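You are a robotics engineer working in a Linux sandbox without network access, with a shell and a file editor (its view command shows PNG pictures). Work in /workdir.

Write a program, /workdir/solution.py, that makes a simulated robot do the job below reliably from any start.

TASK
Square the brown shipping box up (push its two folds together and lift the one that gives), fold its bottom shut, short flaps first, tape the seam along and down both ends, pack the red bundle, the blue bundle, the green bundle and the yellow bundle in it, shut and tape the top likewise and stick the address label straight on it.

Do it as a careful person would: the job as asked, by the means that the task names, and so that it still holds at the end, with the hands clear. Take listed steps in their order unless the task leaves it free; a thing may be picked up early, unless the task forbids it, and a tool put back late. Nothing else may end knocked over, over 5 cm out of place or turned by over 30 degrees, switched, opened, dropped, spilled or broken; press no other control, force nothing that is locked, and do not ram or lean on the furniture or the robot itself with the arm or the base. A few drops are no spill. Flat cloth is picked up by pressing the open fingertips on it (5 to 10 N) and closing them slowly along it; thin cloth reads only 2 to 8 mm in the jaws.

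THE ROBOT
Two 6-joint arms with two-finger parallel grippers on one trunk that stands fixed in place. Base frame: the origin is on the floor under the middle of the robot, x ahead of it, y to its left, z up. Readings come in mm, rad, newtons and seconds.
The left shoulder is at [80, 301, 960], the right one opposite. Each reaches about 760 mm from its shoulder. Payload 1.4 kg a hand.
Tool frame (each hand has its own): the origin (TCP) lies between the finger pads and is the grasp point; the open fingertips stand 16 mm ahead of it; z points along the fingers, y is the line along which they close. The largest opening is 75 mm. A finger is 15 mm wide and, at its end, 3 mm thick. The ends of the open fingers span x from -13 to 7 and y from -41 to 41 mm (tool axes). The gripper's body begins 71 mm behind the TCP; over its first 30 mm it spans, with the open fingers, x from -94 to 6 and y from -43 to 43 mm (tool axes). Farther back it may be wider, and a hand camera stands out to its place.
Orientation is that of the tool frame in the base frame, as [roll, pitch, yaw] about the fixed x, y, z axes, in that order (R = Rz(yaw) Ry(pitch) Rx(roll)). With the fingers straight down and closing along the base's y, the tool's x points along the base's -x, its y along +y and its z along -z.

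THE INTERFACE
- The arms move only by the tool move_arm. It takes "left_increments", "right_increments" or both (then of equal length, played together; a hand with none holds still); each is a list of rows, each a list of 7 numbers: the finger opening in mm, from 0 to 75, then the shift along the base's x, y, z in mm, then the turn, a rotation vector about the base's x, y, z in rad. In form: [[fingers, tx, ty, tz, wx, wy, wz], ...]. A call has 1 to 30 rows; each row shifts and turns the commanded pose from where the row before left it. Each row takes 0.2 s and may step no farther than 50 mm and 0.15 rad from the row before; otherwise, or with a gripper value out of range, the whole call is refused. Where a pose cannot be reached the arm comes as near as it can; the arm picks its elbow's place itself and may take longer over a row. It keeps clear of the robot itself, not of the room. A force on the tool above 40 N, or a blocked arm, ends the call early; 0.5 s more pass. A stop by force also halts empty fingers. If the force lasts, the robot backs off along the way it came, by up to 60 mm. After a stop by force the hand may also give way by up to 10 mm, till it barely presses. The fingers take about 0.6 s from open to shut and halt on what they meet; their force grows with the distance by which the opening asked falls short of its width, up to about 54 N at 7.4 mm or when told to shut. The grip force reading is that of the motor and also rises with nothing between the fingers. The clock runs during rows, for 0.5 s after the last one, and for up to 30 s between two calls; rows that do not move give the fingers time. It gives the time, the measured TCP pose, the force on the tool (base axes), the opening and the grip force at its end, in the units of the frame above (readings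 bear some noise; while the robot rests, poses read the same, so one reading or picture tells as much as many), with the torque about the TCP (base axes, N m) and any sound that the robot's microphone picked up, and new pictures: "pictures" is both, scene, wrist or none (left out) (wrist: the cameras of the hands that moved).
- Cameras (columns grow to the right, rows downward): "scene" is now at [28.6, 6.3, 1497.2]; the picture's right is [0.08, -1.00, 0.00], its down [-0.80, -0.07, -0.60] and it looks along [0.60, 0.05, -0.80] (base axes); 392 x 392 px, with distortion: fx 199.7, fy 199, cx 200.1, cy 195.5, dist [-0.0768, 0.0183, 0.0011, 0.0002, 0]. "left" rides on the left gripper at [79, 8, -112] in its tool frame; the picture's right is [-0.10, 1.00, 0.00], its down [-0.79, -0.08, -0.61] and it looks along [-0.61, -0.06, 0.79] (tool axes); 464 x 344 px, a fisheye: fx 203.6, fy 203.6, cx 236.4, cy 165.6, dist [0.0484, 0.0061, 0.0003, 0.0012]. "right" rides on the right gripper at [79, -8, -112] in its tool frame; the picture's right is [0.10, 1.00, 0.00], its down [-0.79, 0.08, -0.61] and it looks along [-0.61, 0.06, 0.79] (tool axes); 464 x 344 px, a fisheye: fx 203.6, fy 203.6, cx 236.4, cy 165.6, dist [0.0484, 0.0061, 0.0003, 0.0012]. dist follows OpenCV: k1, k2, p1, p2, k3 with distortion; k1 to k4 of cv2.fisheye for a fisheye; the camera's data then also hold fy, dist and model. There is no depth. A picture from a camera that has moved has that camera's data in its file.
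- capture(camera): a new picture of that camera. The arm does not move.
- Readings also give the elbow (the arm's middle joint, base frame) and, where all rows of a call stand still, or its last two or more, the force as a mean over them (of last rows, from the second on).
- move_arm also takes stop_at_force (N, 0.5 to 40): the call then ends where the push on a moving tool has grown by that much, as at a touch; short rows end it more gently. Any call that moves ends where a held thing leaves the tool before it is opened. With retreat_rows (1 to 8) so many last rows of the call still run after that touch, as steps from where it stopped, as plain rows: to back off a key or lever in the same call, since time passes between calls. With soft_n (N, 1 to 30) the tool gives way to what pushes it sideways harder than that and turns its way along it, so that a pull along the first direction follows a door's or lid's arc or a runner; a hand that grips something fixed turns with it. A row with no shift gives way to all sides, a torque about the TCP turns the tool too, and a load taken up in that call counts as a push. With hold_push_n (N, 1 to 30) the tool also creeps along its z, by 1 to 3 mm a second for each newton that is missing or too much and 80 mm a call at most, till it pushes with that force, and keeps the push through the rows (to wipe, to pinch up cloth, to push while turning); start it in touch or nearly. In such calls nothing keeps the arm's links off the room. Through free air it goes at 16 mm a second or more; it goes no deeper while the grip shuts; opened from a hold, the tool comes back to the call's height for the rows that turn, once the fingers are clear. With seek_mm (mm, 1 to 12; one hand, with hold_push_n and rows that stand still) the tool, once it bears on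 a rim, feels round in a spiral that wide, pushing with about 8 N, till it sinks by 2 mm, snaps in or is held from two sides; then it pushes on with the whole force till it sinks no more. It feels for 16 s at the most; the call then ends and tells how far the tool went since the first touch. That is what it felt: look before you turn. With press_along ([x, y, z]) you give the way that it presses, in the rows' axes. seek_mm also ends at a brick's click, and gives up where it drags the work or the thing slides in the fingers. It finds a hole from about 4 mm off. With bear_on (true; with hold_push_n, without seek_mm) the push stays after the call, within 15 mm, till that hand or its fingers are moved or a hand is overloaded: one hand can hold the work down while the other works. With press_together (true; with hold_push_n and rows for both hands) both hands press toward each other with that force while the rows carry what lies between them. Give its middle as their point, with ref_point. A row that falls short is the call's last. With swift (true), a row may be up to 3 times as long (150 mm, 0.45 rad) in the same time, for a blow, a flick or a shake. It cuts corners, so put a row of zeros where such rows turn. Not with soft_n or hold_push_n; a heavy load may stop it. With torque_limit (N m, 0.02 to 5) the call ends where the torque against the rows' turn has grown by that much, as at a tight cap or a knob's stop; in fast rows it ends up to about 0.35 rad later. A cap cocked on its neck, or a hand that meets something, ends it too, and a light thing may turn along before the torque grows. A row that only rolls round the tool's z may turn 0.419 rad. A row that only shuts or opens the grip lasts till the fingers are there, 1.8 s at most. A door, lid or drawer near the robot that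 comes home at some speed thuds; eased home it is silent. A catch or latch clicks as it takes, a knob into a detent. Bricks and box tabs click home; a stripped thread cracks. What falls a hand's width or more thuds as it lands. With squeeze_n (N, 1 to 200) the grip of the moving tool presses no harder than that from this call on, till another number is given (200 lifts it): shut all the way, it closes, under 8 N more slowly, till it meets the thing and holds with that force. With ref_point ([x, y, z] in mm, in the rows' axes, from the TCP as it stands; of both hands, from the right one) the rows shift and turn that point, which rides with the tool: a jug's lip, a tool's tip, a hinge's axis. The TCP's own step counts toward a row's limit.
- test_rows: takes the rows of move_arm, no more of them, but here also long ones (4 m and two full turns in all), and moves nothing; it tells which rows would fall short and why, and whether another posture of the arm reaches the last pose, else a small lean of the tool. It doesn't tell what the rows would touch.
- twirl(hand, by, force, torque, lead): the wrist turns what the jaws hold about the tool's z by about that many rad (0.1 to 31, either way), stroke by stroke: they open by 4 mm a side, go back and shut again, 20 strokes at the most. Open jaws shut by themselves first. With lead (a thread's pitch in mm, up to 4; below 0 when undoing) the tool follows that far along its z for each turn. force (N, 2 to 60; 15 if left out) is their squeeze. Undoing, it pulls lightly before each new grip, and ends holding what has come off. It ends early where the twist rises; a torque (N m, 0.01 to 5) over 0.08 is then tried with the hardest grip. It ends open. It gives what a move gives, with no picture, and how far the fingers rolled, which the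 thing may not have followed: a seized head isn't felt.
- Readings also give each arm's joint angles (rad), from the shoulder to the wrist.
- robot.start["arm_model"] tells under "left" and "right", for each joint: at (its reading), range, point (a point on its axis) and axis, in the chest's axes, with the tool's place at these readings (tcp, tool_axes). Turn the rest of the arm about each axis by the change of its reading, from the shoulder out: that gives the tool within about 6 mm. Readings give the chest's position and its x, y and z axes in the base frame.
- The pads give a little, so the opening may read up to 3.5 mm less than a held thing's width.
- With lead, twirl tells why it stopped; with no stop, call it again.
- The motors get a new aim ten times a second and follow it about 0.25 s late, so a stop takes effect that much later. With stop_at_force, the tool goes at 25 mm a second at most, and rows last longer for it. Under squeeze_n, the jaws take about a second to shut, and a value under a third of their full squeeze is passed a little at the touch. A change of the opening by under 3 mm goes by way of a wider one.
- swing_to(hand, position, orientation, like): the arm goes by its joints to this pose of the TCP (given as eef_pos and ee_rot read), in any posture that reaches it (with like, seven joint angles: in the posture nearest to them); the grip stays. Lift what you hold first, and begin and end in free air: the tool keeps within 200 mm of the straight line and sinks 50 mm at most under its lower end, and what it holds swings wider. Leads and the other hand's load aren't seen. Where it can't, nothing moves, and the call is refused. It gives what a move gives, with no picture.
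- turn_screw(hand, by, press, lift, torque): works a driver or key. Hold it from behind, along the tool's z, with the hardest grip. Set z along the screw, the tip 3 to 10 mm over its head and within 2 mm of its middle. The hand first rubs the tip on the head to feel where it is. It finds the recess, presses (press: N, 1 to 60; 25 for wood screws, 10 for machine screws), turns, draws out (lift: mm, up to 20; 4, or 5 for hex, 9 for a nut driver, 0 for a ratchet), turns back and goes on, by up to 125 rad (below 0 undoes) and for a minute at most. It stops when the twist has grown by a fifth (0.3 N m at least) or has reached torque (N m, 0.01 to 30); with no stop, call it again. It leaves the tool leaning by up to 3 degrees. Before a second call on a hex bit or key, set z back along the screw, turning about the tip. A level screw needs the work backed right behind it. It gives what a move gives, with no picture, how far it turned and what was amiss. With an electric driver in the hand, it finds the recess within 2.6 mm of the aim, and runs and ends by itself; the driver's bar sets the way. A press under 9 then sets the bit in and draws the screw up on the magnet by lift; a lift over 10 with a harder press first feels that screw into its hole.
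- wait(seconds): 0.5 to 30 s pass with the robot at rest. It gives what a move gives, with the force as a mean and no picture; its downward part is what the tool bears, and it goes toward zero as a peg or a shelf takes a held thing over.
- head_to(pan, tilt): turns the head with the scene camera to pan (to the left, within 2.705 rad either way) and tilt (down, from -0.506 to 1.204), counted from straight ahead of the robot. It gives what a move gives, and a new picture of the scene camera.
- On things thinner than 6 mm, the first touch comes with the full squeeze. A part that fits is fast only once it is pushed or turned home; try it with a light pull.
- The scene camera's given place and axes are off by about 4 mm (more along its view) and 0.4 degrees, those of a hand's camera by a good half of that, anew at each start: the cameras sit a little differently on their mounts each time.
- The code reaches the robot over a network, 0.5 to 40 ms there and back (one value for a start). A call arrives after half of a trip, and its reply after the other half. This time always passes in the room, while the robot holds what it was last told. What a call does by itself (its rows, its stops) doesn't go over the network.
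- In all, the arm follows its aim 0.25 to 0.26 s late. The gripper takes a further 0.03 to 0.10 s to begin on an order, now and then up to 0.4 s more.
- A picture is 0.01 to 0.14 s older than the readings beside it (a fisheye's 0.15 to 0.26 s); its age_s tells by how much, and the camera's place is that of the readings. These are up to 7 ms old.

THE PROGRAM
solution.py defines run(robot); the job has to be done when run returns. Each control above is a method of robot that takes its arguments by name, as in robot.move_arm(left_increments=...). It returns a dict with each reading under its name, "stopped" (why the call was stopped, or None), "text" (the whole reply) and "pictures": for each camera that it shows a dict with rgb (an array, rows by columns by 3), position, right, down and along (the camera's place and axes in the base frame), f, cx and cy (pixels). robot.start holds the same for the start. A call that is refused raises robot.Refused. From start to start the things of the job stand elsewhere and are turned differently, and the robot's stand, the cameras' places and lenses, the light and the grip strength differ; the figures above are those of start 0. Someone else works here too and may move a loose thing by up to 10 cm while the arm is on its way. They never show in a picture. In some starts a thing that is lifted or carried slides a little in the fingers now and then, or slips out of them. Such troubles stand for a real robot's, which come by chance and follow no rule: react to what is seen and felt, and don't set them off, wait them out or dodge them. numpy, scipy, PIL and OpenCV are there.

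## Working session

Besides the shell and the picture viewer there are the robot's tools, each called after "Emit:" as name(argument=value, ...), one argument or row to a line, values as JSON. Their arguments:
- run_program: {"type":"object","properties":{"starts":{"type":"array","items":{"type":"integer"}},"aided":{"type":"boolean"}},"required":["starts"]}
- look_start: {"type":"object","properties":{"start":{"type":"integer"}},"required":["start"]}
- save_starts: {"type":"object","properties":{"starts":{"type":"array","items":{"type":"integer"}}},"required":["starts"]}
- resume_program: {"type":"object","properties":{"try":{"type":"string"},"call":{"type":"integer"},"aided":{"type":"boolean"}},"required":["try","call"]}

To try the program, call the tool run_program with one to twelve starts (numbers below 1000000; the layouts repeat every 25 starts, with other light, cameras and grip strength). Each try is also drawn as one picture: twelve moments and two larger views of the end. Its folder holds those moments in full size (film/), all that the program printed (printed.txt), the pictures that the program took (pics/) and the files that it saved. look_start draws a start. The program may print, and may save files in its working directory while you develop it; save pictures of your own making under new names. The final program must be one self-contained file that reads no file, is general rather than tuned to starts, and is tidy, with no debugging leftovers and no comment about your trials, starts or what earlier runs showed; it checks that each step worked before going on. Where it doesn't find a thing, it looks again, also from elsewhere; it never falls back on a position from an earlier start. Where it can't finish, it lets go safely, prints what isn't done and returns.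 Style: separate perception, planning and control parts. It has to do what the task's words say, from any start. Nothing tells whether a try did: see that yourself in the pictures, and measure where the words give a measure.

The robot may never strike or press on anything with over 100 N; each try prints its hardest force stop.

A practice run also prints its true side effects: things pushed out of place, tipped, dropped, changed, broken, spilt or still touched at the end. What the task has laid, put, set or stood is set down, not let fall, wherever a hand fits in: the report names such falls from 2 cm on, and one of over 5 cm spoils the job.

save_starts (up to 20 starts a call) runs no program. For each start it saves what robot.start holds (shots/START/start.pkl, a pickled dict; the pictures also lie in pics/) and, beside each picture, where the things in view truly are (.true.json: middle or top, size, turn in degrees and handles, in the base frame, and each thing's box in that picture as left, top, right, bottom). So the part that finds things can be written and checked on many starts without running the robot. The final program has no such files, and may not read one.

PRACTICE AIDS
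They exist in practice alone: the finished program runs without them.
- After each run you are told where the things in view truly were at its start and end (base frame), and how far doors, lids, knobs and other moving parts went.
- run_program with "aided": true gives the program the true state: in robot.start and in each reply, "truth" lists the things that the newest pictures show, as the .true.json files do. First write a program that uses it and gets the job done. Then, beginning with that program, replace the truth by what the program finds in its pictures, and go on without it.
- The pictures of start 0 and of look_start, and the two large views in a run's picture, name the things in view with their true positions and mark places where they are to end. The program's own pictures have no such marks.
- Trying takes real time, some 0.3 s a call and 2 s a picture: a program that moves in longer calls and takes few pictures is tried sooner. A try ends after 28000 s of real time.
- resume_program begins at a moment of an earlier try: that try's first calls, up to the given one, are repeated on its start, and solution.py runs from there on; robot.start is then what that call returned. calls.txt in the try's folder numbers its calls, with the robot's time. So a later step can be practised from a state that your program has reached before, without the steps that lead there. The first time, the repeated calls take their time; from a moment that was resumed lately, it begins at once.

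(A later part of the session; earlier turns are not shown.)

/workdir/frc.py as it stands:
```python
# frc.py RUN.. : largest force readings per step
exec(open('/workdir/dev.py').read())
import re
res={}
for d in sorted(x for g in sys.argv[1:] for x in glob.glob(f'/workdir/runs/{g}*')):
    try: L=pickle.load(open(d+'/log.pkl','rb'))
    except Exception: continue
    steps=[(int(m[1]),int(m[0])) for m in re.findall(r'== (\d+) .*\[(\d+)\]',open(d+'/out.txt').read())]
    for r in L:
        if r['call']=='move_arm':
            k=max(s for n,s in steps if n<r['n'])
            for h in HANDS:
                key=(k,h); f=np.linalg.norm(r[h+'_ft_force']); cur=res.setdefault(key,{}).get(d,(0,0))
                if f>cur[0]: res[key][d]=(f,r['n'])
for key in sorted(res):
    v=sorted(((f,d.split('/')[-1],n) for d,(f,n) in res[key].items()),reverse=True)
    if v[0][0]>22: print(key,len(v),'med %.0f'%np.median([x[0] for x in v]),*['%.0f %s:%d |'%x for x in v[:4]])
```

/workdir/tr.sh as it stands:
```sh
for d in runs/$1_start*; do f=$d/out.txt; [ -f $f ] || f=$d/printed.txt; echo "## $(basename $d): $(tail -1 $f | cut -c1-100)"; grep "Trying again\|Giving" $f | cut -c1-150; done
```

Emit:
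run_program(
  starts=[163,142,38,13,153,88],
  aided=true,
)

```text
start 163: the program ran to its end; ended at 176 s after 105 calls; force stops 0; side effects: none; picture: runs/082_start163/film.png
truly, at the start (base frame, mm): red bundle middle [352.0, 441.0, 757.0], turned -106.0 degrees; brown shipping box inside top [433.0, 191.0, 828.0], turned -86.0 degrees; blue bundle middle [434.0, 594.0, 757.0], turned 23.0 degrees; green bundle middle [673.0, 406.0, 757.0], turned -27.0 degrees; yellow bundle middle [629.0, 528.0, 757.0], turned 4.0 degrees; address label middle [398.0, -340.0, 815.0], turned -84.0 degrees; brown shipping box back bottom flap middle [397.0, 17.0, 752.0], turned to 0.0 degrees (shut 90.0, open 0.0); brown shipping box left bottom flap middle [385.0, 222.0, 749.0], turned to 0.0 degrees (shut 90.0, open 0.0); brown shipping box back wall middle [490.0, 24.0, 752.0], turned to 178.0 degrees (shut 90.0, open 0.0); brown shipping box front bottom flap middle [384.0, 187.0, 742.0], turned to 0.0 degrees (shut 90.0, open 0.0); brown shipping box left wall middle [475.0, 229.0, 749.0], turned to 2.0 degrees (shut 90.0, open 0.0); blue tape gun middle [462.0, -167.0, 769.0], turned -6.0 degrees; brown shipping box back top flap middle [584.0, 31.0, 752.0], turned to 0.0 degrees (shut 90.0, open 0.0); brown shipping box left top flap middle [565.0, 236.0, 749.0], turned to 0.0 degrees (shut 90.0, open 0.0); label feeder middle [424.0, -337.0, 777.0], turned -84.0 degrees
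truly, at the end (base frame, mm): brown shipping box middle [338.0, 16.0, 876.0], turned -82.0 degrees; red bundle middle [352.0, 441.0, 757.0], turned -106.0 degrees; brown shipping box inside top [424.0, 28.0, 921.0], turned -82.0 degrees; blue bundle middle [434.0, 594.0, 757.0], turned 23.0 degrees; green bundle middle [673.0, 406.0, 757.0], turned -27.0 degrees; address label middle [398.0, -340.0, 815.0], turned -84.0 degrees; brown shipping box right wall middle [440.0, -93.0, 876.0], turned to 89.9 degrees (shut 90.0, open 0.0); brown shipping box left wall middle [408.0, 149.0, 876.0], turned to 89.9 degrees (shut 90.0, open 0.0); brown shipping box left bottom flap middle [408.0, 149.0, 966.0], turned to 0.0 degrees (shut 90.0, open 0.0); brown shipping box right bottom flap middle [440.0, -93.0, 966.0], turned to -0.0 degrees (shut 90.0, open 0.0); brown shipping box right top flap middle [440.0, -93.0, 787.0], turned to -0.0 degrees (shut 90.0, open 0.0); brown shipping box left top flap middle [408.0, 148.0, 787.0], turned to 0.7 degrees (shut 90.0, open 0.0); brown shipping box back wall middle [510.0, 39.0, 876.0], turned to 90.1 degrees (shut 90.0, open 0.0); brown shipping box front bottom flap middle [338.0, 16.0, 970.0], turned to 0.1 degrees (shut 90.0, open 0.0); brown shipping box back bottom flap middle [510.0, 39.0, 970.0], turned to 0.0 degrees (shut 90.0, open 0.0); brown shipping box front top flap middle [338.0, 16.0, 783.0], turned to 0.3 degrees (shut 90.0, open 0.0)
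truly, parts that move: brown shipping box back bottom flap turns from 90 (shut) to 0 (open) degrees: 0 at the start, 0 to 0 on the way, 0 at the end; brown shipping box left bottom flap turns from 90 (shut) to 0 (open) degrees: 0 at the start, 0 to 0 on the way, 0 at the end; brown shipping box back wall turns from 90 (shut) to 0 (open) degrees: 178 at the start, 45 to 178 on the way, 90.1 at the end; brown shipping box front bottom flap turns from 90 (shut) to 0 (open) degrees: 0 at the start, 0 to 0.1 on the way, 0.1 at the end; brown shipping box left wall turns from 90 (shut) to 0 (open) degrees: 2 at the start, 2 to 135 on the way, 89.9 at the end; brown shipping box back top flap turns from 90 (shut) to 0 (open) degrees: 0 at the start, 0 to 0 on the way, 0 at the end; brown shipping box left top flap turns from 90 (shut) to 0 (open) degrees: 0 at the start, 0 to 0.7 on the way, 0.7 at the end; brown shipping box front top flap turns from 90 (shut) to 0 (open) degrees: 0 at the start, 0 to 0.3 on the way, 0.3 at the end

start 142: the program ran to its end; ended at 228 s after 145 calls; force stops 0; side effects: none; picture: runs/082_start142/film.png
truly, at the start (base frame, mm): red bundle middle [360.0, 444.0, 757.0], turned -62.0 degrees; brown shipping box inside top [415.0, 210.0, 828.0], turned -90.0 degrees; blue bundle middle [444.0, 586.0, 757.0], turned -2.0 degrees; green bundle middle [588.0, 402.0, 757.0], turned -172.0 degrees; yellow bundle middle [619.0, 515.0, 757.0], turned -2.0 degrees; address label middle [435.0, -320.0, 815.0], turned -90.0 degrees; brown shipping box back bottom flap middle [366.0, 40.0, 752.0], turned to 0.0 degrees (shut 90.0, open 0.0); brown shipping box front bottom flap middle [366.0, 210.0, 742.0], turned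 to 0.0 degrees (shut 90.0, open 0.0); brown shipping box back wall middle [460.0, 40.0, 752.0], turned to 178.0 degrees (shut 90.0, open 0.0); brown shipping box left bottom flap middle [370.0, 245.0, 749.0], turned to 0.0 degrees (shut 90.0, open 0.0); brown shipping box left wall middle [460.0, 245.0, 749.0], turned to 2.0 degrees (shut 90.0, open 0.0); brown shipping box back top flap middle [554.0, 40.0, 752.0], turned to 0.0 degrees (shut 90.0, open 0.0); blue tape gun middle [474.0, -176.0, 769.0], turned 2.0 degrees; brown shipping box left top flap middle [550.0, 245.0, 749.0], turned to 0.0 degrees (shut 90.0, open 0.0)
truly, at the end (base frame, mm): brown shipping box middle [333.0, 15.0, 876.0], turned -82.0 degrees; red bundle middle [377.0, 491.0, 757.0], turned -179.0 degrees; brown shipping box inside top [419.0, 26.0, 921.0], turned -82.0 degrees; blue bundle middle [444.0, 586.0, 757.0], turned -2.0 degrees; green bundle middle [588.0, 402.0, 757.0], turned -172.0 degrees; address label middle [435.0, -320.0, 815.0], turned -90.0 degrees; brown shipping box right wall middle [435.0, -94.0, 876.0], turned to 90.3 degrees (shut 90.0, open 0.0); brown shipping box left wall middle [403.0, 148.0, 876.0], turned to 90.3 degrees (shut 90.0, open 0.0); brown shipping box left bottom flap middle [403.0, 148.0, 966.0], turned to 0.0 degrees (shut 90.0, open 0.0); brown shipping box right bottom flap middle [435.0, -94.0, 966.0], turned to 0.0 degrees (shut 90.0, open 0.0); brown shipping box right top flap middle [435.0, -94.0, 787.0], turned to 0.0 degrees (shut 90.0, open 0.0); brown shipping box left top flap middle [403.0, 147.0, 787.0], turned to 0.0 degrees (shut 90.0, open 0.0); brown shipping box back wall middle [505.0, 39.0, 876.0], turned to 89.7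 degrees (shut 90.0, open 0.0); brown shipping box front bottom flap middle [333.0, 15.0, 970.0], turned to 0.1 degrees (shut 90.0, open 0.0); brown shipping box back bottom flap middle [505.0, 39.0, 970.0], turned to 0.0 degrees (shut 90.0, open 0.0); brown shipping box back top flap middle [505.0, 39.0, 783.0], turned to 0.1 degrees (shut 90.0, open 0.0)
truly, parts that move: brown shipping box back bottom flap turns from 90 (shut) to 0 (open) degrees: 0 at the start, 0 to 0 on the way, 0 at the end; brown shipping box front bottom flap turns from 90 (shut) to 0 (open) degrees: 0 at the start, 0 to 0.1 on the way, 0.1 at the end; brown shipping box back wall turns from 90 (shut) to 0 (open) degrees: 178 at the start, 45 to 178 on the way, 89.7 at the end; brown shipping box left bottom flap turns from 90 (shut) to 0 (open) degrees: 0 at the start, 0 to 0 on the way, 0 at the end; brown shipping box left wall turns from 90 (shut) to 0 (open) degrees: 2 at the start, 2 to 135 on the way, 90.3 at the end; brown shipping box back top flap turns from 90 (shut) to 0 (open) degrees: 0 at the start, 0 to 0.1 on the way, 0.1 at the end; brown shipping box left top flap turns from 90 (shut) to 0 (open) degrees: 0 at the start, 0 to 0 on the way, 0 at the end; brown shipping box front top flap turns from 90 (shut) to 0 (open) degrees: 0 at the start, 0 to 0.2 on the way, 0.2 at the end

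start 38: the program ran to its end; ended at 179 s after 106 calls; force stops 0; side effects: none; picture: runs/082_start38/film.png
truly, at the start (base frame, mm): red bundle middle [352.0, 441.0, 757.0], turned -106.0 degrees; brown shipping box inside top [433.0, 191.0, 828.0], turned -86.0 degrees; blue bundle middle [434.0, 594.0, 757.0], turned 23.0 degrees; green bundle middle [673.0, 406.0, 757.0], turned -27.0 degrees; yellow bundle middle [629.0, 528.0, 757.0], turned 4.0 degrees; address label middle [398.0, -340.0, 815.0], turned -84.0 degrees; brown shipping box back bottom flap middle [397.0, 17.0, 752.0], turned to 0.0 degrees (shut 90.0, open 0.0); brown shipping box back wall middle [490.0, 24.0, 752.0], turned to 178.0 degrees (shut 90.0, open 0.0); brown shipping box front bottom flap middle [384.0, 187.0, 742.0], turned to 0.0 degrees (shut 90.0, open 0.0); blue tape gun middle [462.0, -167.0, 769.0], turned -6.0 degrees; brown shipping box left bottom flap middle [385.0, 222.0, 749.0], turned to 0.0 degrees (shut 90.0, open 0.0); brown shipping box back top flap middle [584.0, 31.0, 752.0], turned to 0.0 degrees (shut 90.0, open 0.0); brown shipping box left wall middle [475.0, 229.0, 749.0], turned to 2.0 degrees (shut 90.0, open 0.0); label feeder middle [424.0, -337.0, 777.0], turned -84.0 degrees; brown shipping box left top flap middle [565.0, 236.0, 749.0], turned to 0.0 degrees (shut 90.0, open 0.0)
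truly, at the end (base frame, mm): brown shipping box middle [337.0, 15.0, 876.0], turned -80.0 degrees; red bundle middle [352.0, 441.0, 757.0], turned -106.0 degrees; brown shipping box inside top [423.0, 29.0, 921.0], turned -80.0 degrees; blue bundle middle [434.0, 594.0, 757.0], turned 23.0 degrees; green bundle middle [673.0, 406.0, 757.0], turned -27.0 degrees; address label middle [398.0, -340.0, 815.0], turned -84.0 degrees; brown shipping box right wall middle [444.0, -97.0, 876.0], turned to 85.8 degrees (shut 90.0, open 0.0); brown shipping box left wall middle [403.0, 143.0, 876.0], turned to 85.8 degrees (shut 90.0, open 0.0); brown shipping box left bottom flap middle [403.0, 143.0, 966.0], turned to 0.0 degrees (shut 90.0, open 0.0); brown shipping box right bottom flap middle [444.0, -97.0, 966.0], turned to -0.0 degrees (shut 90.0, open 0.0); brown shipping box right top flap middle [444.0, -97.0, 787.0], turned to -0.0 degrees (shut 90.0, open 0.0); brown shipping box left top flap middle [403.0, 142.0, 787.0], turned to 1.2 degrees (shut 90.0, open 0.0); brown shipping box back wall middle [510.0, 32.0, 876.0], turned to 94.2 degrees (shut 90.0, open 0.0); brown shipping box front bottom flap middle [337.0, 15.0, 970.0], turned to 0.1 degrees (shut 90.0, open 0.0); brown shipping box back bottom flap middle [510.0, 32.0, 970.0], turned to 0.0 degrees (shut 90.0, open 0.0); brown shipping box back top flap middle [510.0, 32.0, 783.0], turned to 0.0 degrees (shut 90.0, open 0.0)
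truly, parts that move: brown shipping box back bottom flap turns from 90 (shut) to 0 (open) degrees: 0 at the start, 0 to 0 on the way, 0 at the end; brown shipping box back wall turns from 90 (shut) to 0 (open) degrees: 178 at the start, 45 to 178 on the way, 94.2 at the end; brown shipping box front bottom flap turns from 90 (shut) to 0 (open) degrees: 0 at the start, 0 to 0.1 on the way, 0.1 at the end; brown shipping box left bottom flap turns from 90 (shut) to 0 (open) degrees: 0 at the start, 0 to 0 on the way, 0 at the end; brown shipping box back top flap turns from 90 (shut) to 0 (open) degrees: 0 at the start, 0 to 0 on the way, 0 at the end; brown shipping box left wall turns from 90 (shut) to 0 (open) degrees: 2 at the start, 2 to 135 on the way, 85.8 at the end; brown shipping box left top flap turns from 90 (shut) to 0 (open) degrees: 0 at the start, 0 to 1.5 on the way, 1.2 at the end; brown shipping box front top flap turns from 90 (shut) to 0 (open) degrees: 0 at the start, 0 to 0.2 on the way, 0.2 at the end

start 13: the program ran to its end; ended at 176 s after 104 calls; force stops 0; side effects: none; picture: runs/082_start13/film.png
truly, at the start (base frame, mm): red bundle middle [352.0, 441.0, 757.0], turned -106.0 degrees; brown shipping box inside top [433.0, 191.0, 828.0], turned -86.0 degrees; blue bundle middle [434.0, 594.0, 757.0], turned 23.0 degrees; green bundle middle [673.0, 406.0, 757.0], turned -27.0 degrees; yellow bundle middle [629.0, 528.0, 757.0], turned 4.0 degrees; address label middle [398.0, -340.0, 815.0], turned -84.0 degrees; brown shipping box back bottom flap middle [397.0, 17.0, 752.0], turned to 0.0 degrees (shut 90.0, open 0.0); brown shipping box front bottom flap middle [384.0, 187.0, 742.0], turned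 to 0.0 degrees (shut 90.0, open 0.0); brown shipping box left bottom flap middle [385.0, 222.0, 749.0], turned to 0.0 degrees (shut 90.0, open 0.0); brown shipping box back wall middle [490.0, 24.0, 752.0], turned to 178.0 degrees (shut 90.0, open 0.0); brown shipping box left wall middle [475.0, 229.0, 749.0], turned to 2.0 degrees (shut 90.0, open 0.0); blue tape gun middle [462.0, -167.0, 769.0], turned -6.0 degrees; brown shipping box back top flap middle [584.0, 31.0, 752.0], turned to 0.0 degrees (shut 90.0, open 0.0); brown shipping box left top flap middle [565.0, 236.0, 749.0], turned to 0.0 degrees (shut 90.0, open 0.0); label feeder middle [424.0, -337.0, 777.0], turned -84.0 degrees
truly, at the end (base frame, mm): brown shipping box middle [357.0, 9.0, 876.0], turned -82.0 degrees; red bundle middle [352.0, 441.0, 757.0], turned -106.0 degrees; brown shipping box inside top [443.0, 21.0, 921.0], turned -82.0 degrees; blue bundle middle [434.0, 594.0, 757.0], turned 23.0 degrees; green bundle middle [673.0, 406.0, 757.0], turned -27.0 degrees; address label middle [398.0, -340.0, 815.0], turned -84.0 degrees; brown shipping box left wall middle [426.0, 142.0, 876.0], turned to 89.9 degrees (shut 90.0, open 0.0); brown shipping box right wall middle [460.0, -99.0, 876.0], turned to 89.9 degrees (shut 90.0, open 0.0); brown shipping box right bottom flap middle [460.0, -99.0, 966.0], turned to -0.0 degrees (shut 90.0, open 0.0); brown shipping box left bottom flap middle [426.0, 142.0, 966.0], turned to 0.0 degrees (shut 90.0, open 0.0); brown shipping box left top flap middle [426.0, 141.0, 787.0], turned to 0.7 degrees (shut 90.0, open 0.0); brown shipping box right top flap middle [460.0, -99.0, 787.0], turned to 0.1 degrees (shut 90.0, open 0.0); brown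 shipping box back wall middle [529.0, 33.0, 876.0], turned to 90.1 degrees (shut 90.0, open 0.0); brown shipping box front bottom flap middle [357.0, 9.0, 970.0], turned to 0.1 degrees (shut 90.0, open 0.0); brown shipping box back bottom flap middle [529.0, 33.0, 970.0], turned to 0.0 degrees (shut 90.0, open 0.0); brown shipping box front top flap middle [357.0, 9.0, 783.0], turned to 0.5 degrees (shut 90.0, open 0.0)
truly, parts that move: brown shipping box back bottom flap turns from 90 (shut) to 0 (open) degrees: 0 at the start, 0 to 0 on the way, 0 at the end; brown shipping box front bottom flap turns from 90 (shut) to 0 (open) degrees: 0 at the start, 0 to 0.1 on the way, 0.1 at the end; brown shipping box left bottom flap turns from 90 (shut) to 0 (open) degrees: 0 at the start, 0 to 0 on the way, 0 at the end; brown shipping box back wall turns from 90 (shut) to 0 (open) degrees: 178 at the start, 45 to 178 on the way, 90.1 at the end; brown shipping box left wall turns from 90 (shut) to 0 (open) degrees: 2 at the start, 2 to 135 on the way, 89.9 at the end; brown shipping box back top flap turns from 90 (shut) to 0 (open) degrees: 0 at the start, 0 to 0 on the way, 0 at the end; brown shipping box left top flap turns from 90 (shut) to 0 (open) degrees: 0 at the start, 0 to 0.7 on the way, 0.7 at the end; brown shipping box front top flap turns from 90 (shut) to 0 (open) degrees: 0 at the start, 0 to 0.5 on the way, 0.5 at the end

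start 153: the program ran to its end; ended at 179 s after 106 calls; force stops 0; side effects: none; picture: runs/082_start153/film.png
truly, at the start (base frame, mm): red bundle middle [430.0, 460.0, 757.0], turned -5.0 degrees; brown shipping box inside top [406.0, 252.0, 828.0], turned -81.0 degrees; blue bundle middle [467.0, 596.0, 757.0], turned -151.0 degrees; green bundle middle [678.0, 374.0, 757.0], turned -30.0 degrees; yellow bundle middle [655.0, 596.0, 757.0], turned 137.0 degrees; address label middle [406.0, -342.0, 815.0], turned -115.0 degrees; brown shipping box back bottom flap middle [384.0, 77.0, 752.0], turned to 0.0 degrees (shut 90.0, open 0.0); brown shipping box back wall middle [477.0, 92.0, 752.0], turned to 178.0 degrees (shut 90.0, open 0.0); brown shipping box front bottom flap middle [357.0, 244.0, 742.0], turned to 0.0 degrees (shut 90.0, open 0.0); brown shipping box left bottom flap middle [355.0, 280.0, 749.0], turned to 0.0 degrees (shut 90.0, open 0.0); blue tape gun middle [524.0, -123.0, 769.0], turned 8.0 degrees; brown shipping box back top flap middle [569.0, 107.0, 752.0], turned to 0.0 degrees (shut 90.0, open 0.0); brown shipping box left wall middle [444.0, 294.0, 749.0], turned to 2.0 degrees (shut 90.0, open 0.0); label feeder middle [429.0, -353.0, 777.0], turned -115.0 degrees; brown shipping box left top flap middle [533.0, 308.0, 749.0], turned to 0.0 degrees (shut 90.0, open 0.0)
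truly, at the end (base frame, mm): brown shipping box middle [348.0, 19.0, 876.0], turned -81.0 degrees; red bundle middle [430.0, 460.0, 757.0], turned -5.0 degrees; brown shipping box inside top [433.0, 33.0, 921.0], turned -81.0 degrees; blue bundle middle [467.0, 596.0, 757.0], turned -151.0 degrees; green bundle middle [678.0, 374.0, 757.0], turned -30.0 degrees; yellow bundle middle [655.0, 596.0, 757.0], turned 137.0 degrees; address label middle [406.0, -342.0, 815.0], turned -115.0 degrees; brown shipping box right wall middle [453.0, -88.0, 876.0], turned to 89.2 degrees (shut 90.0, open 0.0); brown shipping box left wall middle [414.0, 152.0, 876.0], turned to 89.2 degrees (shut 90.0, open 0.0); brown shipping box right bottom flap middle [453.0, -88.0, 966.0], turned to 0.0 degrees (shut 90.0, open 0.0); brown shipping box left bottom flap middle [414.0, 152.0, 966.0], turned to 0.0 degrees (shut 90.0, open 0.0); brown shipping box right top flap middle [452.0, -88.0, 787.0], turned to 0.3 degrees (shut 90.0, open 0.0); brown shipping box left top flap middle [414.0, 152.0, 787.0], turned to 0.7 degrees (shut 90.0, open 0.0); brown shipping box back wall middle [519.0, 45.0, 876.0], turned to 90.8 degrees (shut 90.0, open 0.0); brown shipping box front bottom flap middle [348.0, 19.0, 970.0], turned to 0.1 degrees (shut 90.0, open 0.0); brown shipping box back bottom flap middle [519.0, 45.0, 970.0], turned to 0.0 degrees (shut 90.0, open 0.0)
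truly, parts that move: brown shipping box back bottom flap turns from 90 (shut) to 0 (open) degrees: 0 at the start, 0 to 0 on the way, 0 at the end; brown shipping box back wall turns from 90 (shut) to 0 (open) degrees: 178 at the start, 45 to 178 on the way, 90.8 at the end; brown shipping box front bottom flap turns from 90 (shut) to 0 (open) degrees: 0 at the start, 0 to 0.1 on the way, 0.1 at the end; brown shipping box left bottom flap turns from 90 (shut) to 0 (open) degrees: 0 at the start, 0 to 0 on the way, 0 at the end; brown shipping box back top flap turns from 90 (shut) to 0 (open) degrees: 0 at the start, 0 to 0.5 on the way, 0.5 at the end; brown shipping box left wall turns from 90 (shut) to 0 (open) degrees: 2 at the start, 2 to 135 on the way, 89.2 at the end; brown shipping box left top flap turns from 90 (shut) to 0 (open) degrees: 0 at the start, -0.1 to 0.7 on the way, 0.7 at the end; brown shipping box front top flap turns from 90 (shut) to 0 (open) degrees: 0 at the start, 0 to 0.6 on the way, 0.6 at the end

start 88: the program ran to its end; ended at 173 s after 103 calls; force stops 0; side effects: none; picture: runs/082_start88/film.png
truly, at the start (base frame, mm): red bundle middle [352.0, 441.0, 757.0], turned -106.0 degrees; brown shipping box inside top [433.0, 191.0, 828.0], turned -86.0 degrees; blue bundle middle [434.0, 594.0, 757.0], turned 23.0 degrees; green bundle middle [673.0, 406.0, 757.0], turned -27.0 degrees; yellow bundle middle [629.0, 528.0, 757.0], turned 4.0 degrees; address label middle [398.0, -340.0, 815.0], turned -84.0 degrees; brown shipping box back bottom flap middle [397.0, 17.0, 752.0], turned to 0.0 degrees (shut 90.0, open 0.0); brown shipping box back wall middle [490.0, 24.0, 752.0], turned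 to 178.0 degrees (shut 90.0, open 0.0); brown shipping box front bottom flap middle [384.0, 187.0, 742.0], turned to 0.0 degrees (shut 90.0, open 0.0); blue tape gun middle [462.0, -167.0, 769.0], turned -6.0 degrees; brown shipping box left bottom flap middle [385.0, 222.0, 749.0], turned to 0.0 degrees (shut 90.0, open 0.0); brown shipping box left wall middle [475.0, 229.0, 749.0], turned to 2.0 degrees (shut 90.0, open 0.0); brown shipping box back top flap middle [584.0, 31.0, 752.0], turned to 0.0 degrees (shut 90.0, open 0.0); label feeder middle [424.0, -337.0, 777.0], turned -84.0 degrees; brown shipping box left top flap middle [565.0, 236.0, 749.0], turned to 0.0 degrees (shut 90.0, open 0.0)
truly, at the end (base frame, mm): brown shipping box middle [333.0, 13.0, 876.0], turned -82.0 degrees; red bundle middle [352.0, 441.0, 757.0], turned -106.0 degrees; brown shipping box inside top [419.0, 26.0, 921.0], turned -82.0 degrees; blue bundle middle [434.0, 594.0, 757.0], turned 23.0 degrees; green bundle middle [673.0, 406.0, 757.0], turned -27.0 degrees; address label middle [398.0, -340.0, 815.0], turned -84.0 degrees; brown shipping box right wall middle [437.0, -95.0, 876.0], turned to 90.0 degrees (shut 90.0, open 0.0); brown shipping box left wall middle [401.0, 146.0, 876.0], turned to 90.0 degrees (shut 90.0, open 0.0); brown shipping box right bottom flap middle [437.0, -95.0, 966.0], turned to -0.0 degrees (shut 90.0, open 0.0); brown shipping box left bottom flap middle [401.0, 146.0, 966.0], turned to 0.0 degrees (shut 90.0, open 0.0); brown shipping box right top flap middle [437.0, -95.0, 787.0], turned to -0.0 degrees (shut 90.0, open 0.0); brown shipping box left top flap middle [401.0, 146.0, 787.0], turned to 0.7 degrees (shut 90.0, open 0.0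); brown shipping box back wall middle [505.0, 39.0, 876.0], turned to 90.0 degrees (shut 90.0, open 0.0); brown shipping box back bottom flap middle [505.0, 39.0, 970.0], turned to 0.0 degrees (shut 90.0, open 0.0); brown shipping box front bottom flap middle [333.0, 13.0, 970.0], turned to 0.1 degrees (shut 90.0, open 0.0); brown shipping box back top flap middle [505.0, 39.0, 783.0], turned to 0.0 degrees (shut 90.0, open 0.0)
truly, parts that move: brown shipping box back bottom flap turns from 90 (shut) to 0 (open) degrees: 0 at the start, 0 to 0 on the way, 0 at the end; brown shipping box back wall turns from 90 (shut) to 0 (open) degrees: 178 at the start, 45 to 178 on the way, 90 at the end; brown shipping box front bottom flap turns from 90 (shut) to 0 (open) degrees: 0 at the start, 0 to 0.1 on the way, 0.1 at the end; brown shipping box left bottom flap turns from 90 (shut) to 0 (open) degrees: 0 at the start, 0 to 0 on the way, 0 at the end; brown shipping box left wall turns from 90 (shut) to 0 (open) degrees: 2 at the start, 2 to 135 on the way, 90 at the end; brown shipping box back top flap turns from 90 (shut) to 0 (open) degrees: 0 at the start, 0 to 0 on the way, 0 at the end; brown shipping box left top flap turns from 90 (shut) to 0 (open) degrees: 0 at the start, 0 to 0.7 on the way, 0.7 at the end; brown shipping box front top flap turns from 90 (shut) to 0 (open) degrees: 0 at the start, 0 to 0.3 on the way, 0.3 at the end
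```

```bash
cd /workdir && sh tr.sh 082; python3 frc.py $(ls runs | grep ^082) 2>&1 | tail; cp -r src bak/src_082; cat src/*.py > solution.py; wc -l solution.py
```

```text
## 082_start13: END call 104 real 166 cpu 24
## 082_start142: END call 145 real 196 cpu 29
## 082_start153: END call 106 real 154 cpu 25
## 082_start163: END call 105 real 157 cpu 23
## 082_start38: END call 106 real 167 cpu 23
## 082_start88: END call 103 real 161 cpu 24
(2, 'left') 6 med 32 33 082_start153:79 | 32 082_start142:96 | 32 082_start38:79 | 32 082_start13:77 |
(2, 'right') 6 med 30 30 082_start142:96 | 30 082_start153:79 | 30 082_start163:78 | 30 082_start88:77 |
2747 solution.py
```

```bash
cd /workdir && cat src/g0_handling.py
```

```text
# ============================================================================
# Control: looking, grasping and recovering
# ============================================================================
class Handler:
    """What all steps of the job share."""
    GRIPPED = {"gun": (22, (110, 10, 0), 4.0), **{c: (44, (0, 0, 0), 0.8) for c in BUNDLES}}   # width, middle, weight

    def __init__(self, robot):
        self.scene = Scene()
        self.rig, self.eyes = Rig(robot, self.scene), Eyes(self.scene)
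        self.arms = self.left, self.right = self.rig.left, self.rig.right
        self.plan = Planner(self.left, self.right, self.scene)

    def attempt(self, step, *args, tries=4):
        """Do a step; if it goes wrong, let go and begin it anew from what is seen."""
        for remaining in reversed(range(tries)):
            try:
                self.seek_fallen_gun()
                return step(*args)
            except Trouble as trouble:
                if not remaining or isinstance(trouble, Spoilt):
                    raise
                print(f"Trying again: {trouble}.")
                self.let_go()

    def let_go(self):
        """Stop pushing, back off, and set down whatever is still held."""
        rig = self.rig
        for arm in self.arms:
            if arm.load and arm.width < self.GRIPPED[arm.thing][0] / 2:
                arm.carry(None)
            arm.grip = arm.grip if arm.thing else max(arm.grip, min(arm.width + 14, OPEN))
        with suppress(Trouble):
            rig.press({arm: EASE for arm in self.arms}, rest=3)
        with suppress(Trouble):
            rig.move({arm: self.plan.way_out(arm) for arm in self.arms}, step=15)
        for arm in 3 * self.arms:
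            if arm.load:
                with suppress(Trouble):
                    self.set_aside(arm)
        with suppress(Trouble):
            self.park(*(arm for arm in self.arms if not arm.thing))

    def park(self, *arms):
        self.rig.travel({arm: self.plan.parked(arm) for arm in arms})

    def views(self, *arms, show_held=False):
        return [self.rig.view(camera, show_held) for camera in ("scene", *(arm.name for arm in arms))]

    def locate(self, name, *arms):
        """Find a thing with the scene camera and these arms' cameras. If need be, look from elsewhere, and tell so."""
        rig = self.rig
        if name == "box":       # the hands' cameras are too close to it to be of much use
            sighting = self.eyes.find(name, self.views())
            if sighting and sighting.shown > 0.4:
                return True
        if self.eyes.find(name, self.views(*arms)):
            return True
        self.park(*(arm for arm in self.arms if arm.idle))
        (arm, lookouts), found = self.plan.lookouts(name), self.eyes.find(name, self.views())
        for lookout in lookouts if arm.idle else ():
            with suppress(NoRoom):
                if not found:
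                    rig.travel({arm: lookout})
                    found = self.eyes.find(name, self.views(arm))
                    self.park(arm)
        for pan in (0.45 * arm.side, -0.45 * arm.side):
            if not found:
                rig.turn_head(pan)
                found = self.eyes.find(name, self.views())
                rig.turn_head(0.0)
        if not found:
            raise Trouble(f"the {NAMES[name]} isn't to be seen")
        return False

    def seek_fallen_gun(self):
        """If the gun has left the hand other than flat on the table, see from two sides which way up it is."""
        if self.scene.gun_stance is None and not self.right.thing:
            self.right.grip = OPEN
            self.park(*self.arms)
            views = self.views()
            self.eyes.find_fallen_gun(views)
            self.rig.travel({self.right: self.plan.GUN_LOOKOUT})
            self.eyes.find_fallen_gun([*views, self.rig.view("right")])

    def approach(self, name, planning, *args):
        """Bring the hands close to a thing, and look again from there: it may have been moved meanwhile."""
        self.locate(name)
        stayed = False
        for _ in range(4):
            plan, before = planning(*args), self.scene.frame(name)
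            self.hover(plan, before)
            if stayed:      # it lies where it did, but didn't show from here
                self.eyes.find(name, self.views(*plan.arms))
            hovering = stayed or self.locate(name, *plan.arms)
            now = self.scene.frame(name)
            stayed = near(before, now, 18, 0.12)
            if hovering and stayed:
                plan = planning(*args)
                if not all(near(t.arm.goal, t.at(now, 1), 45, 0.3) for t in plan.touches):
                    self.hover(plan, now)
                self.reach(plan, now, 1)
                self.rig.settle(*plan.arms)
                return plan
        raise Trouble(f"the {NAMES[name]} doesn't stay where it was seen")

    def hover(self, plan, frame):
        goals = {arm: self.plan.parked(arm) for arm in self.arms if arm.idle}
        for touch in plan.touches:
            if touch.arm.load:
                raise Trouble(f"the {NAMES[touch.arm.thing]} hasn't been set down")
            goals[touch.arm], touch.arm.grip = touch.at(frame, 1), touch.width
        self.rig.travel(goals)

    def reach(self, plan, frame, off=0.0, step=15, rest=0):
        for touch in plan.touches:
            touch.arm.grip = touch.width
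        self.rig.move({t.arm: t.at(frame, off) for t in plan.touches}, step, rest)

    def follow(self, plan, step=15):
        self.rig.move({t.arm: [t.at(frame) for frame in plan.way] for t in plan.touches}, step, rest=2)

    def pick(self, name, planning, *args):
        plan = self.approach(name, planning, *args)
        (touch,), (arm,), frame, stance = plan.touches, plan.arms, self.scene.frame(name), self.scene.gun_stance
        self.reach(plan, frame, rest=1)
        for rounds, leeway in ((0, 18), (1, 12), (1, 12)):
            self.rig.settle(arm, within=3, rounds=rounds)
            if arm.pose[2, 3] > arm.goal[2, 3] + leeway:
                raise Trouble(f"the fingers came down on top of the {NAMES[name]}")
        if name in BUNDLES and not self.eyes.stays(name, self.rig.view(arm.name)):
            raise Trouble(f"the {NAMES[name]} no longer lies between the jaws")
        self.rig.jaws({arm: SHUT}, rows=5)
        width, middle, weight = self.GRIPPED[name]
        if not width * 0.7 < arm.width < width + touch.thicker:
            raise Trouble(f"the jaws shut to {arm.width:.0f} mm on the {NAMES[name]}")
        arm.carry(name, inv(self.scene.stance(name)) @ touch.local, (middle, weight))
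        self.scene.take(name)
        self.rig.move({arm: [shifted(touch.at(frame), EZ * 20), touch.at(frame, 1)]}, 15)
        if name == "gun" and ((arm.pose - arm.goal) @ inv(arm.grasp) @ (*ROLLER, 1))[2] > 6:
            self.rig.move({arm: (touch.at(frame), -4 * EZ)}, 12, rest=1)        # the hand rode high: it bore too little
            self.release(arm, touch.width)
            self.scene.places[name], self.scene.gun_stance = frame, stance
            raise Trouble("the tape gun slid in the jaws")
        return plan

    def check_grasp(self, arm):
        grasp = self.eyes.grasp(arm, self.views(arm, show_held=True))
        far, turn = gap(grasp, arm.grasp)
        arm.carry(arm.thing, grasp, self.GRIPPED[arm.thing][1:])
        if far > 30 or turn > 0.25:
            raise Trouble(f"the {NAMES[arm.thing]} has slid in the jaws")

    def put(self, plan):
        (arm,), (place,), touch = plan.arms, plan.way, plan.result
        name, flat = arm.thing, near(touch.local, arm.grasp, 1, 0.01)
        self.rig.travel({arm: touch.at(place, 1)})
        self.rig.settle(arm)
        spare = apply(touch.at(place), hand_outline(OPEN))[:, 2].min() - TABLE
        self.rig.move({arm: [shifted(touch.at(place), EZ * up) for up in (20, max(-1, 3 - spare))]}, 12, rest=1)
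        self.release(arm, arm.width + 16 if flat else touch.width)
        self.scene.put(name, place)
        if name == "gun" and flat:
            self.scene.gun_stance = 0
        self.rig.move({arm: touch.at(place, 1)}, 20)

    def release(self, arm, width):
        arm.carry(None)
        self.rig.press({arm: EASE})
        self.rig.jaws({arm: width})

    def set_aside(self, arm):
        grasp = [(0, Touch(arm, arm.grasp, arm.width + 16))]
        places = self.plan.free_places(arm.thing, self.plan.work_zone())
        places += [(place, cost + 40) for place, cost in self.plan.free_places(arm.thing, [])]
        self.put(self.plan.move(arm.thing, places, grasp))

    def shift(self, name, zone, for_use=False):
        """Take a bundle or the gun out of the zone, or at least nearer."""
        try:
            plan = self.pick(name, lambda: self.plan.move(name, self.plan.free_places(name, zone, for_use)))
        except NoRoom:
            if self.plan.grasps(name):
                raise
            self.drag(name, self.approach(name, self.plan.rake, name, zone), 10 if name == "gun" else 5)
        else:
            self.put(plan)

    def clear(self, zone, names):
        """Make room: move these things out of the zone, as far as that can be done."""
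        shifts = dict.fromkeys(names, 0)
        while True:
            self.park(*self.arms)
            view = self.views()
            blocking = [n for n in names if self.eyes.find(n, view) and self.plan.in_the_way(n, zone) and shifts[n] < 3]
            for name in sorted(blocking, key=shifts.get):
                with suppress(NoRoom):
                    self.shift(name, zone)
                    shifts[name] += 1
                    break
            else:
                return

    def drag(self, name, plan, newtons):
        """Press on a thing and slide it over the table."""
        frame = self.scene.frame(name)
        self.reach(plan, frame, step=12)
        for arm in plan.arms:
            arm.push_point = NAIL
        self.rig.press({arm: -EZ * newtons for arm in plan.arms}, rest=2)
        ahead = {t.arm: (t.at(plan.way[-1]) - t.at(frame))[:3, 3] for t in plan.touches}
        self.rig.press({arm: newtons * (0.3 * way / max(np.linalg.norm(way), 20) - EZ)
                        for arm, way in ahead.items()}, rest=0)
        self.follow(plan, 12)
        self.rig.press({arm: -EZ * newtons for arm in plan.arms})
        self.rig.press({arm: EASE for arm in plan.arms})
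        self.scene.put(name, plan.way[-1])
        self.rig.move({t.arm: [shifted(t.arm.goal, EZ * 15), t.at(plan.way[-1], 1)] for t in plan.touches}, 15)
```

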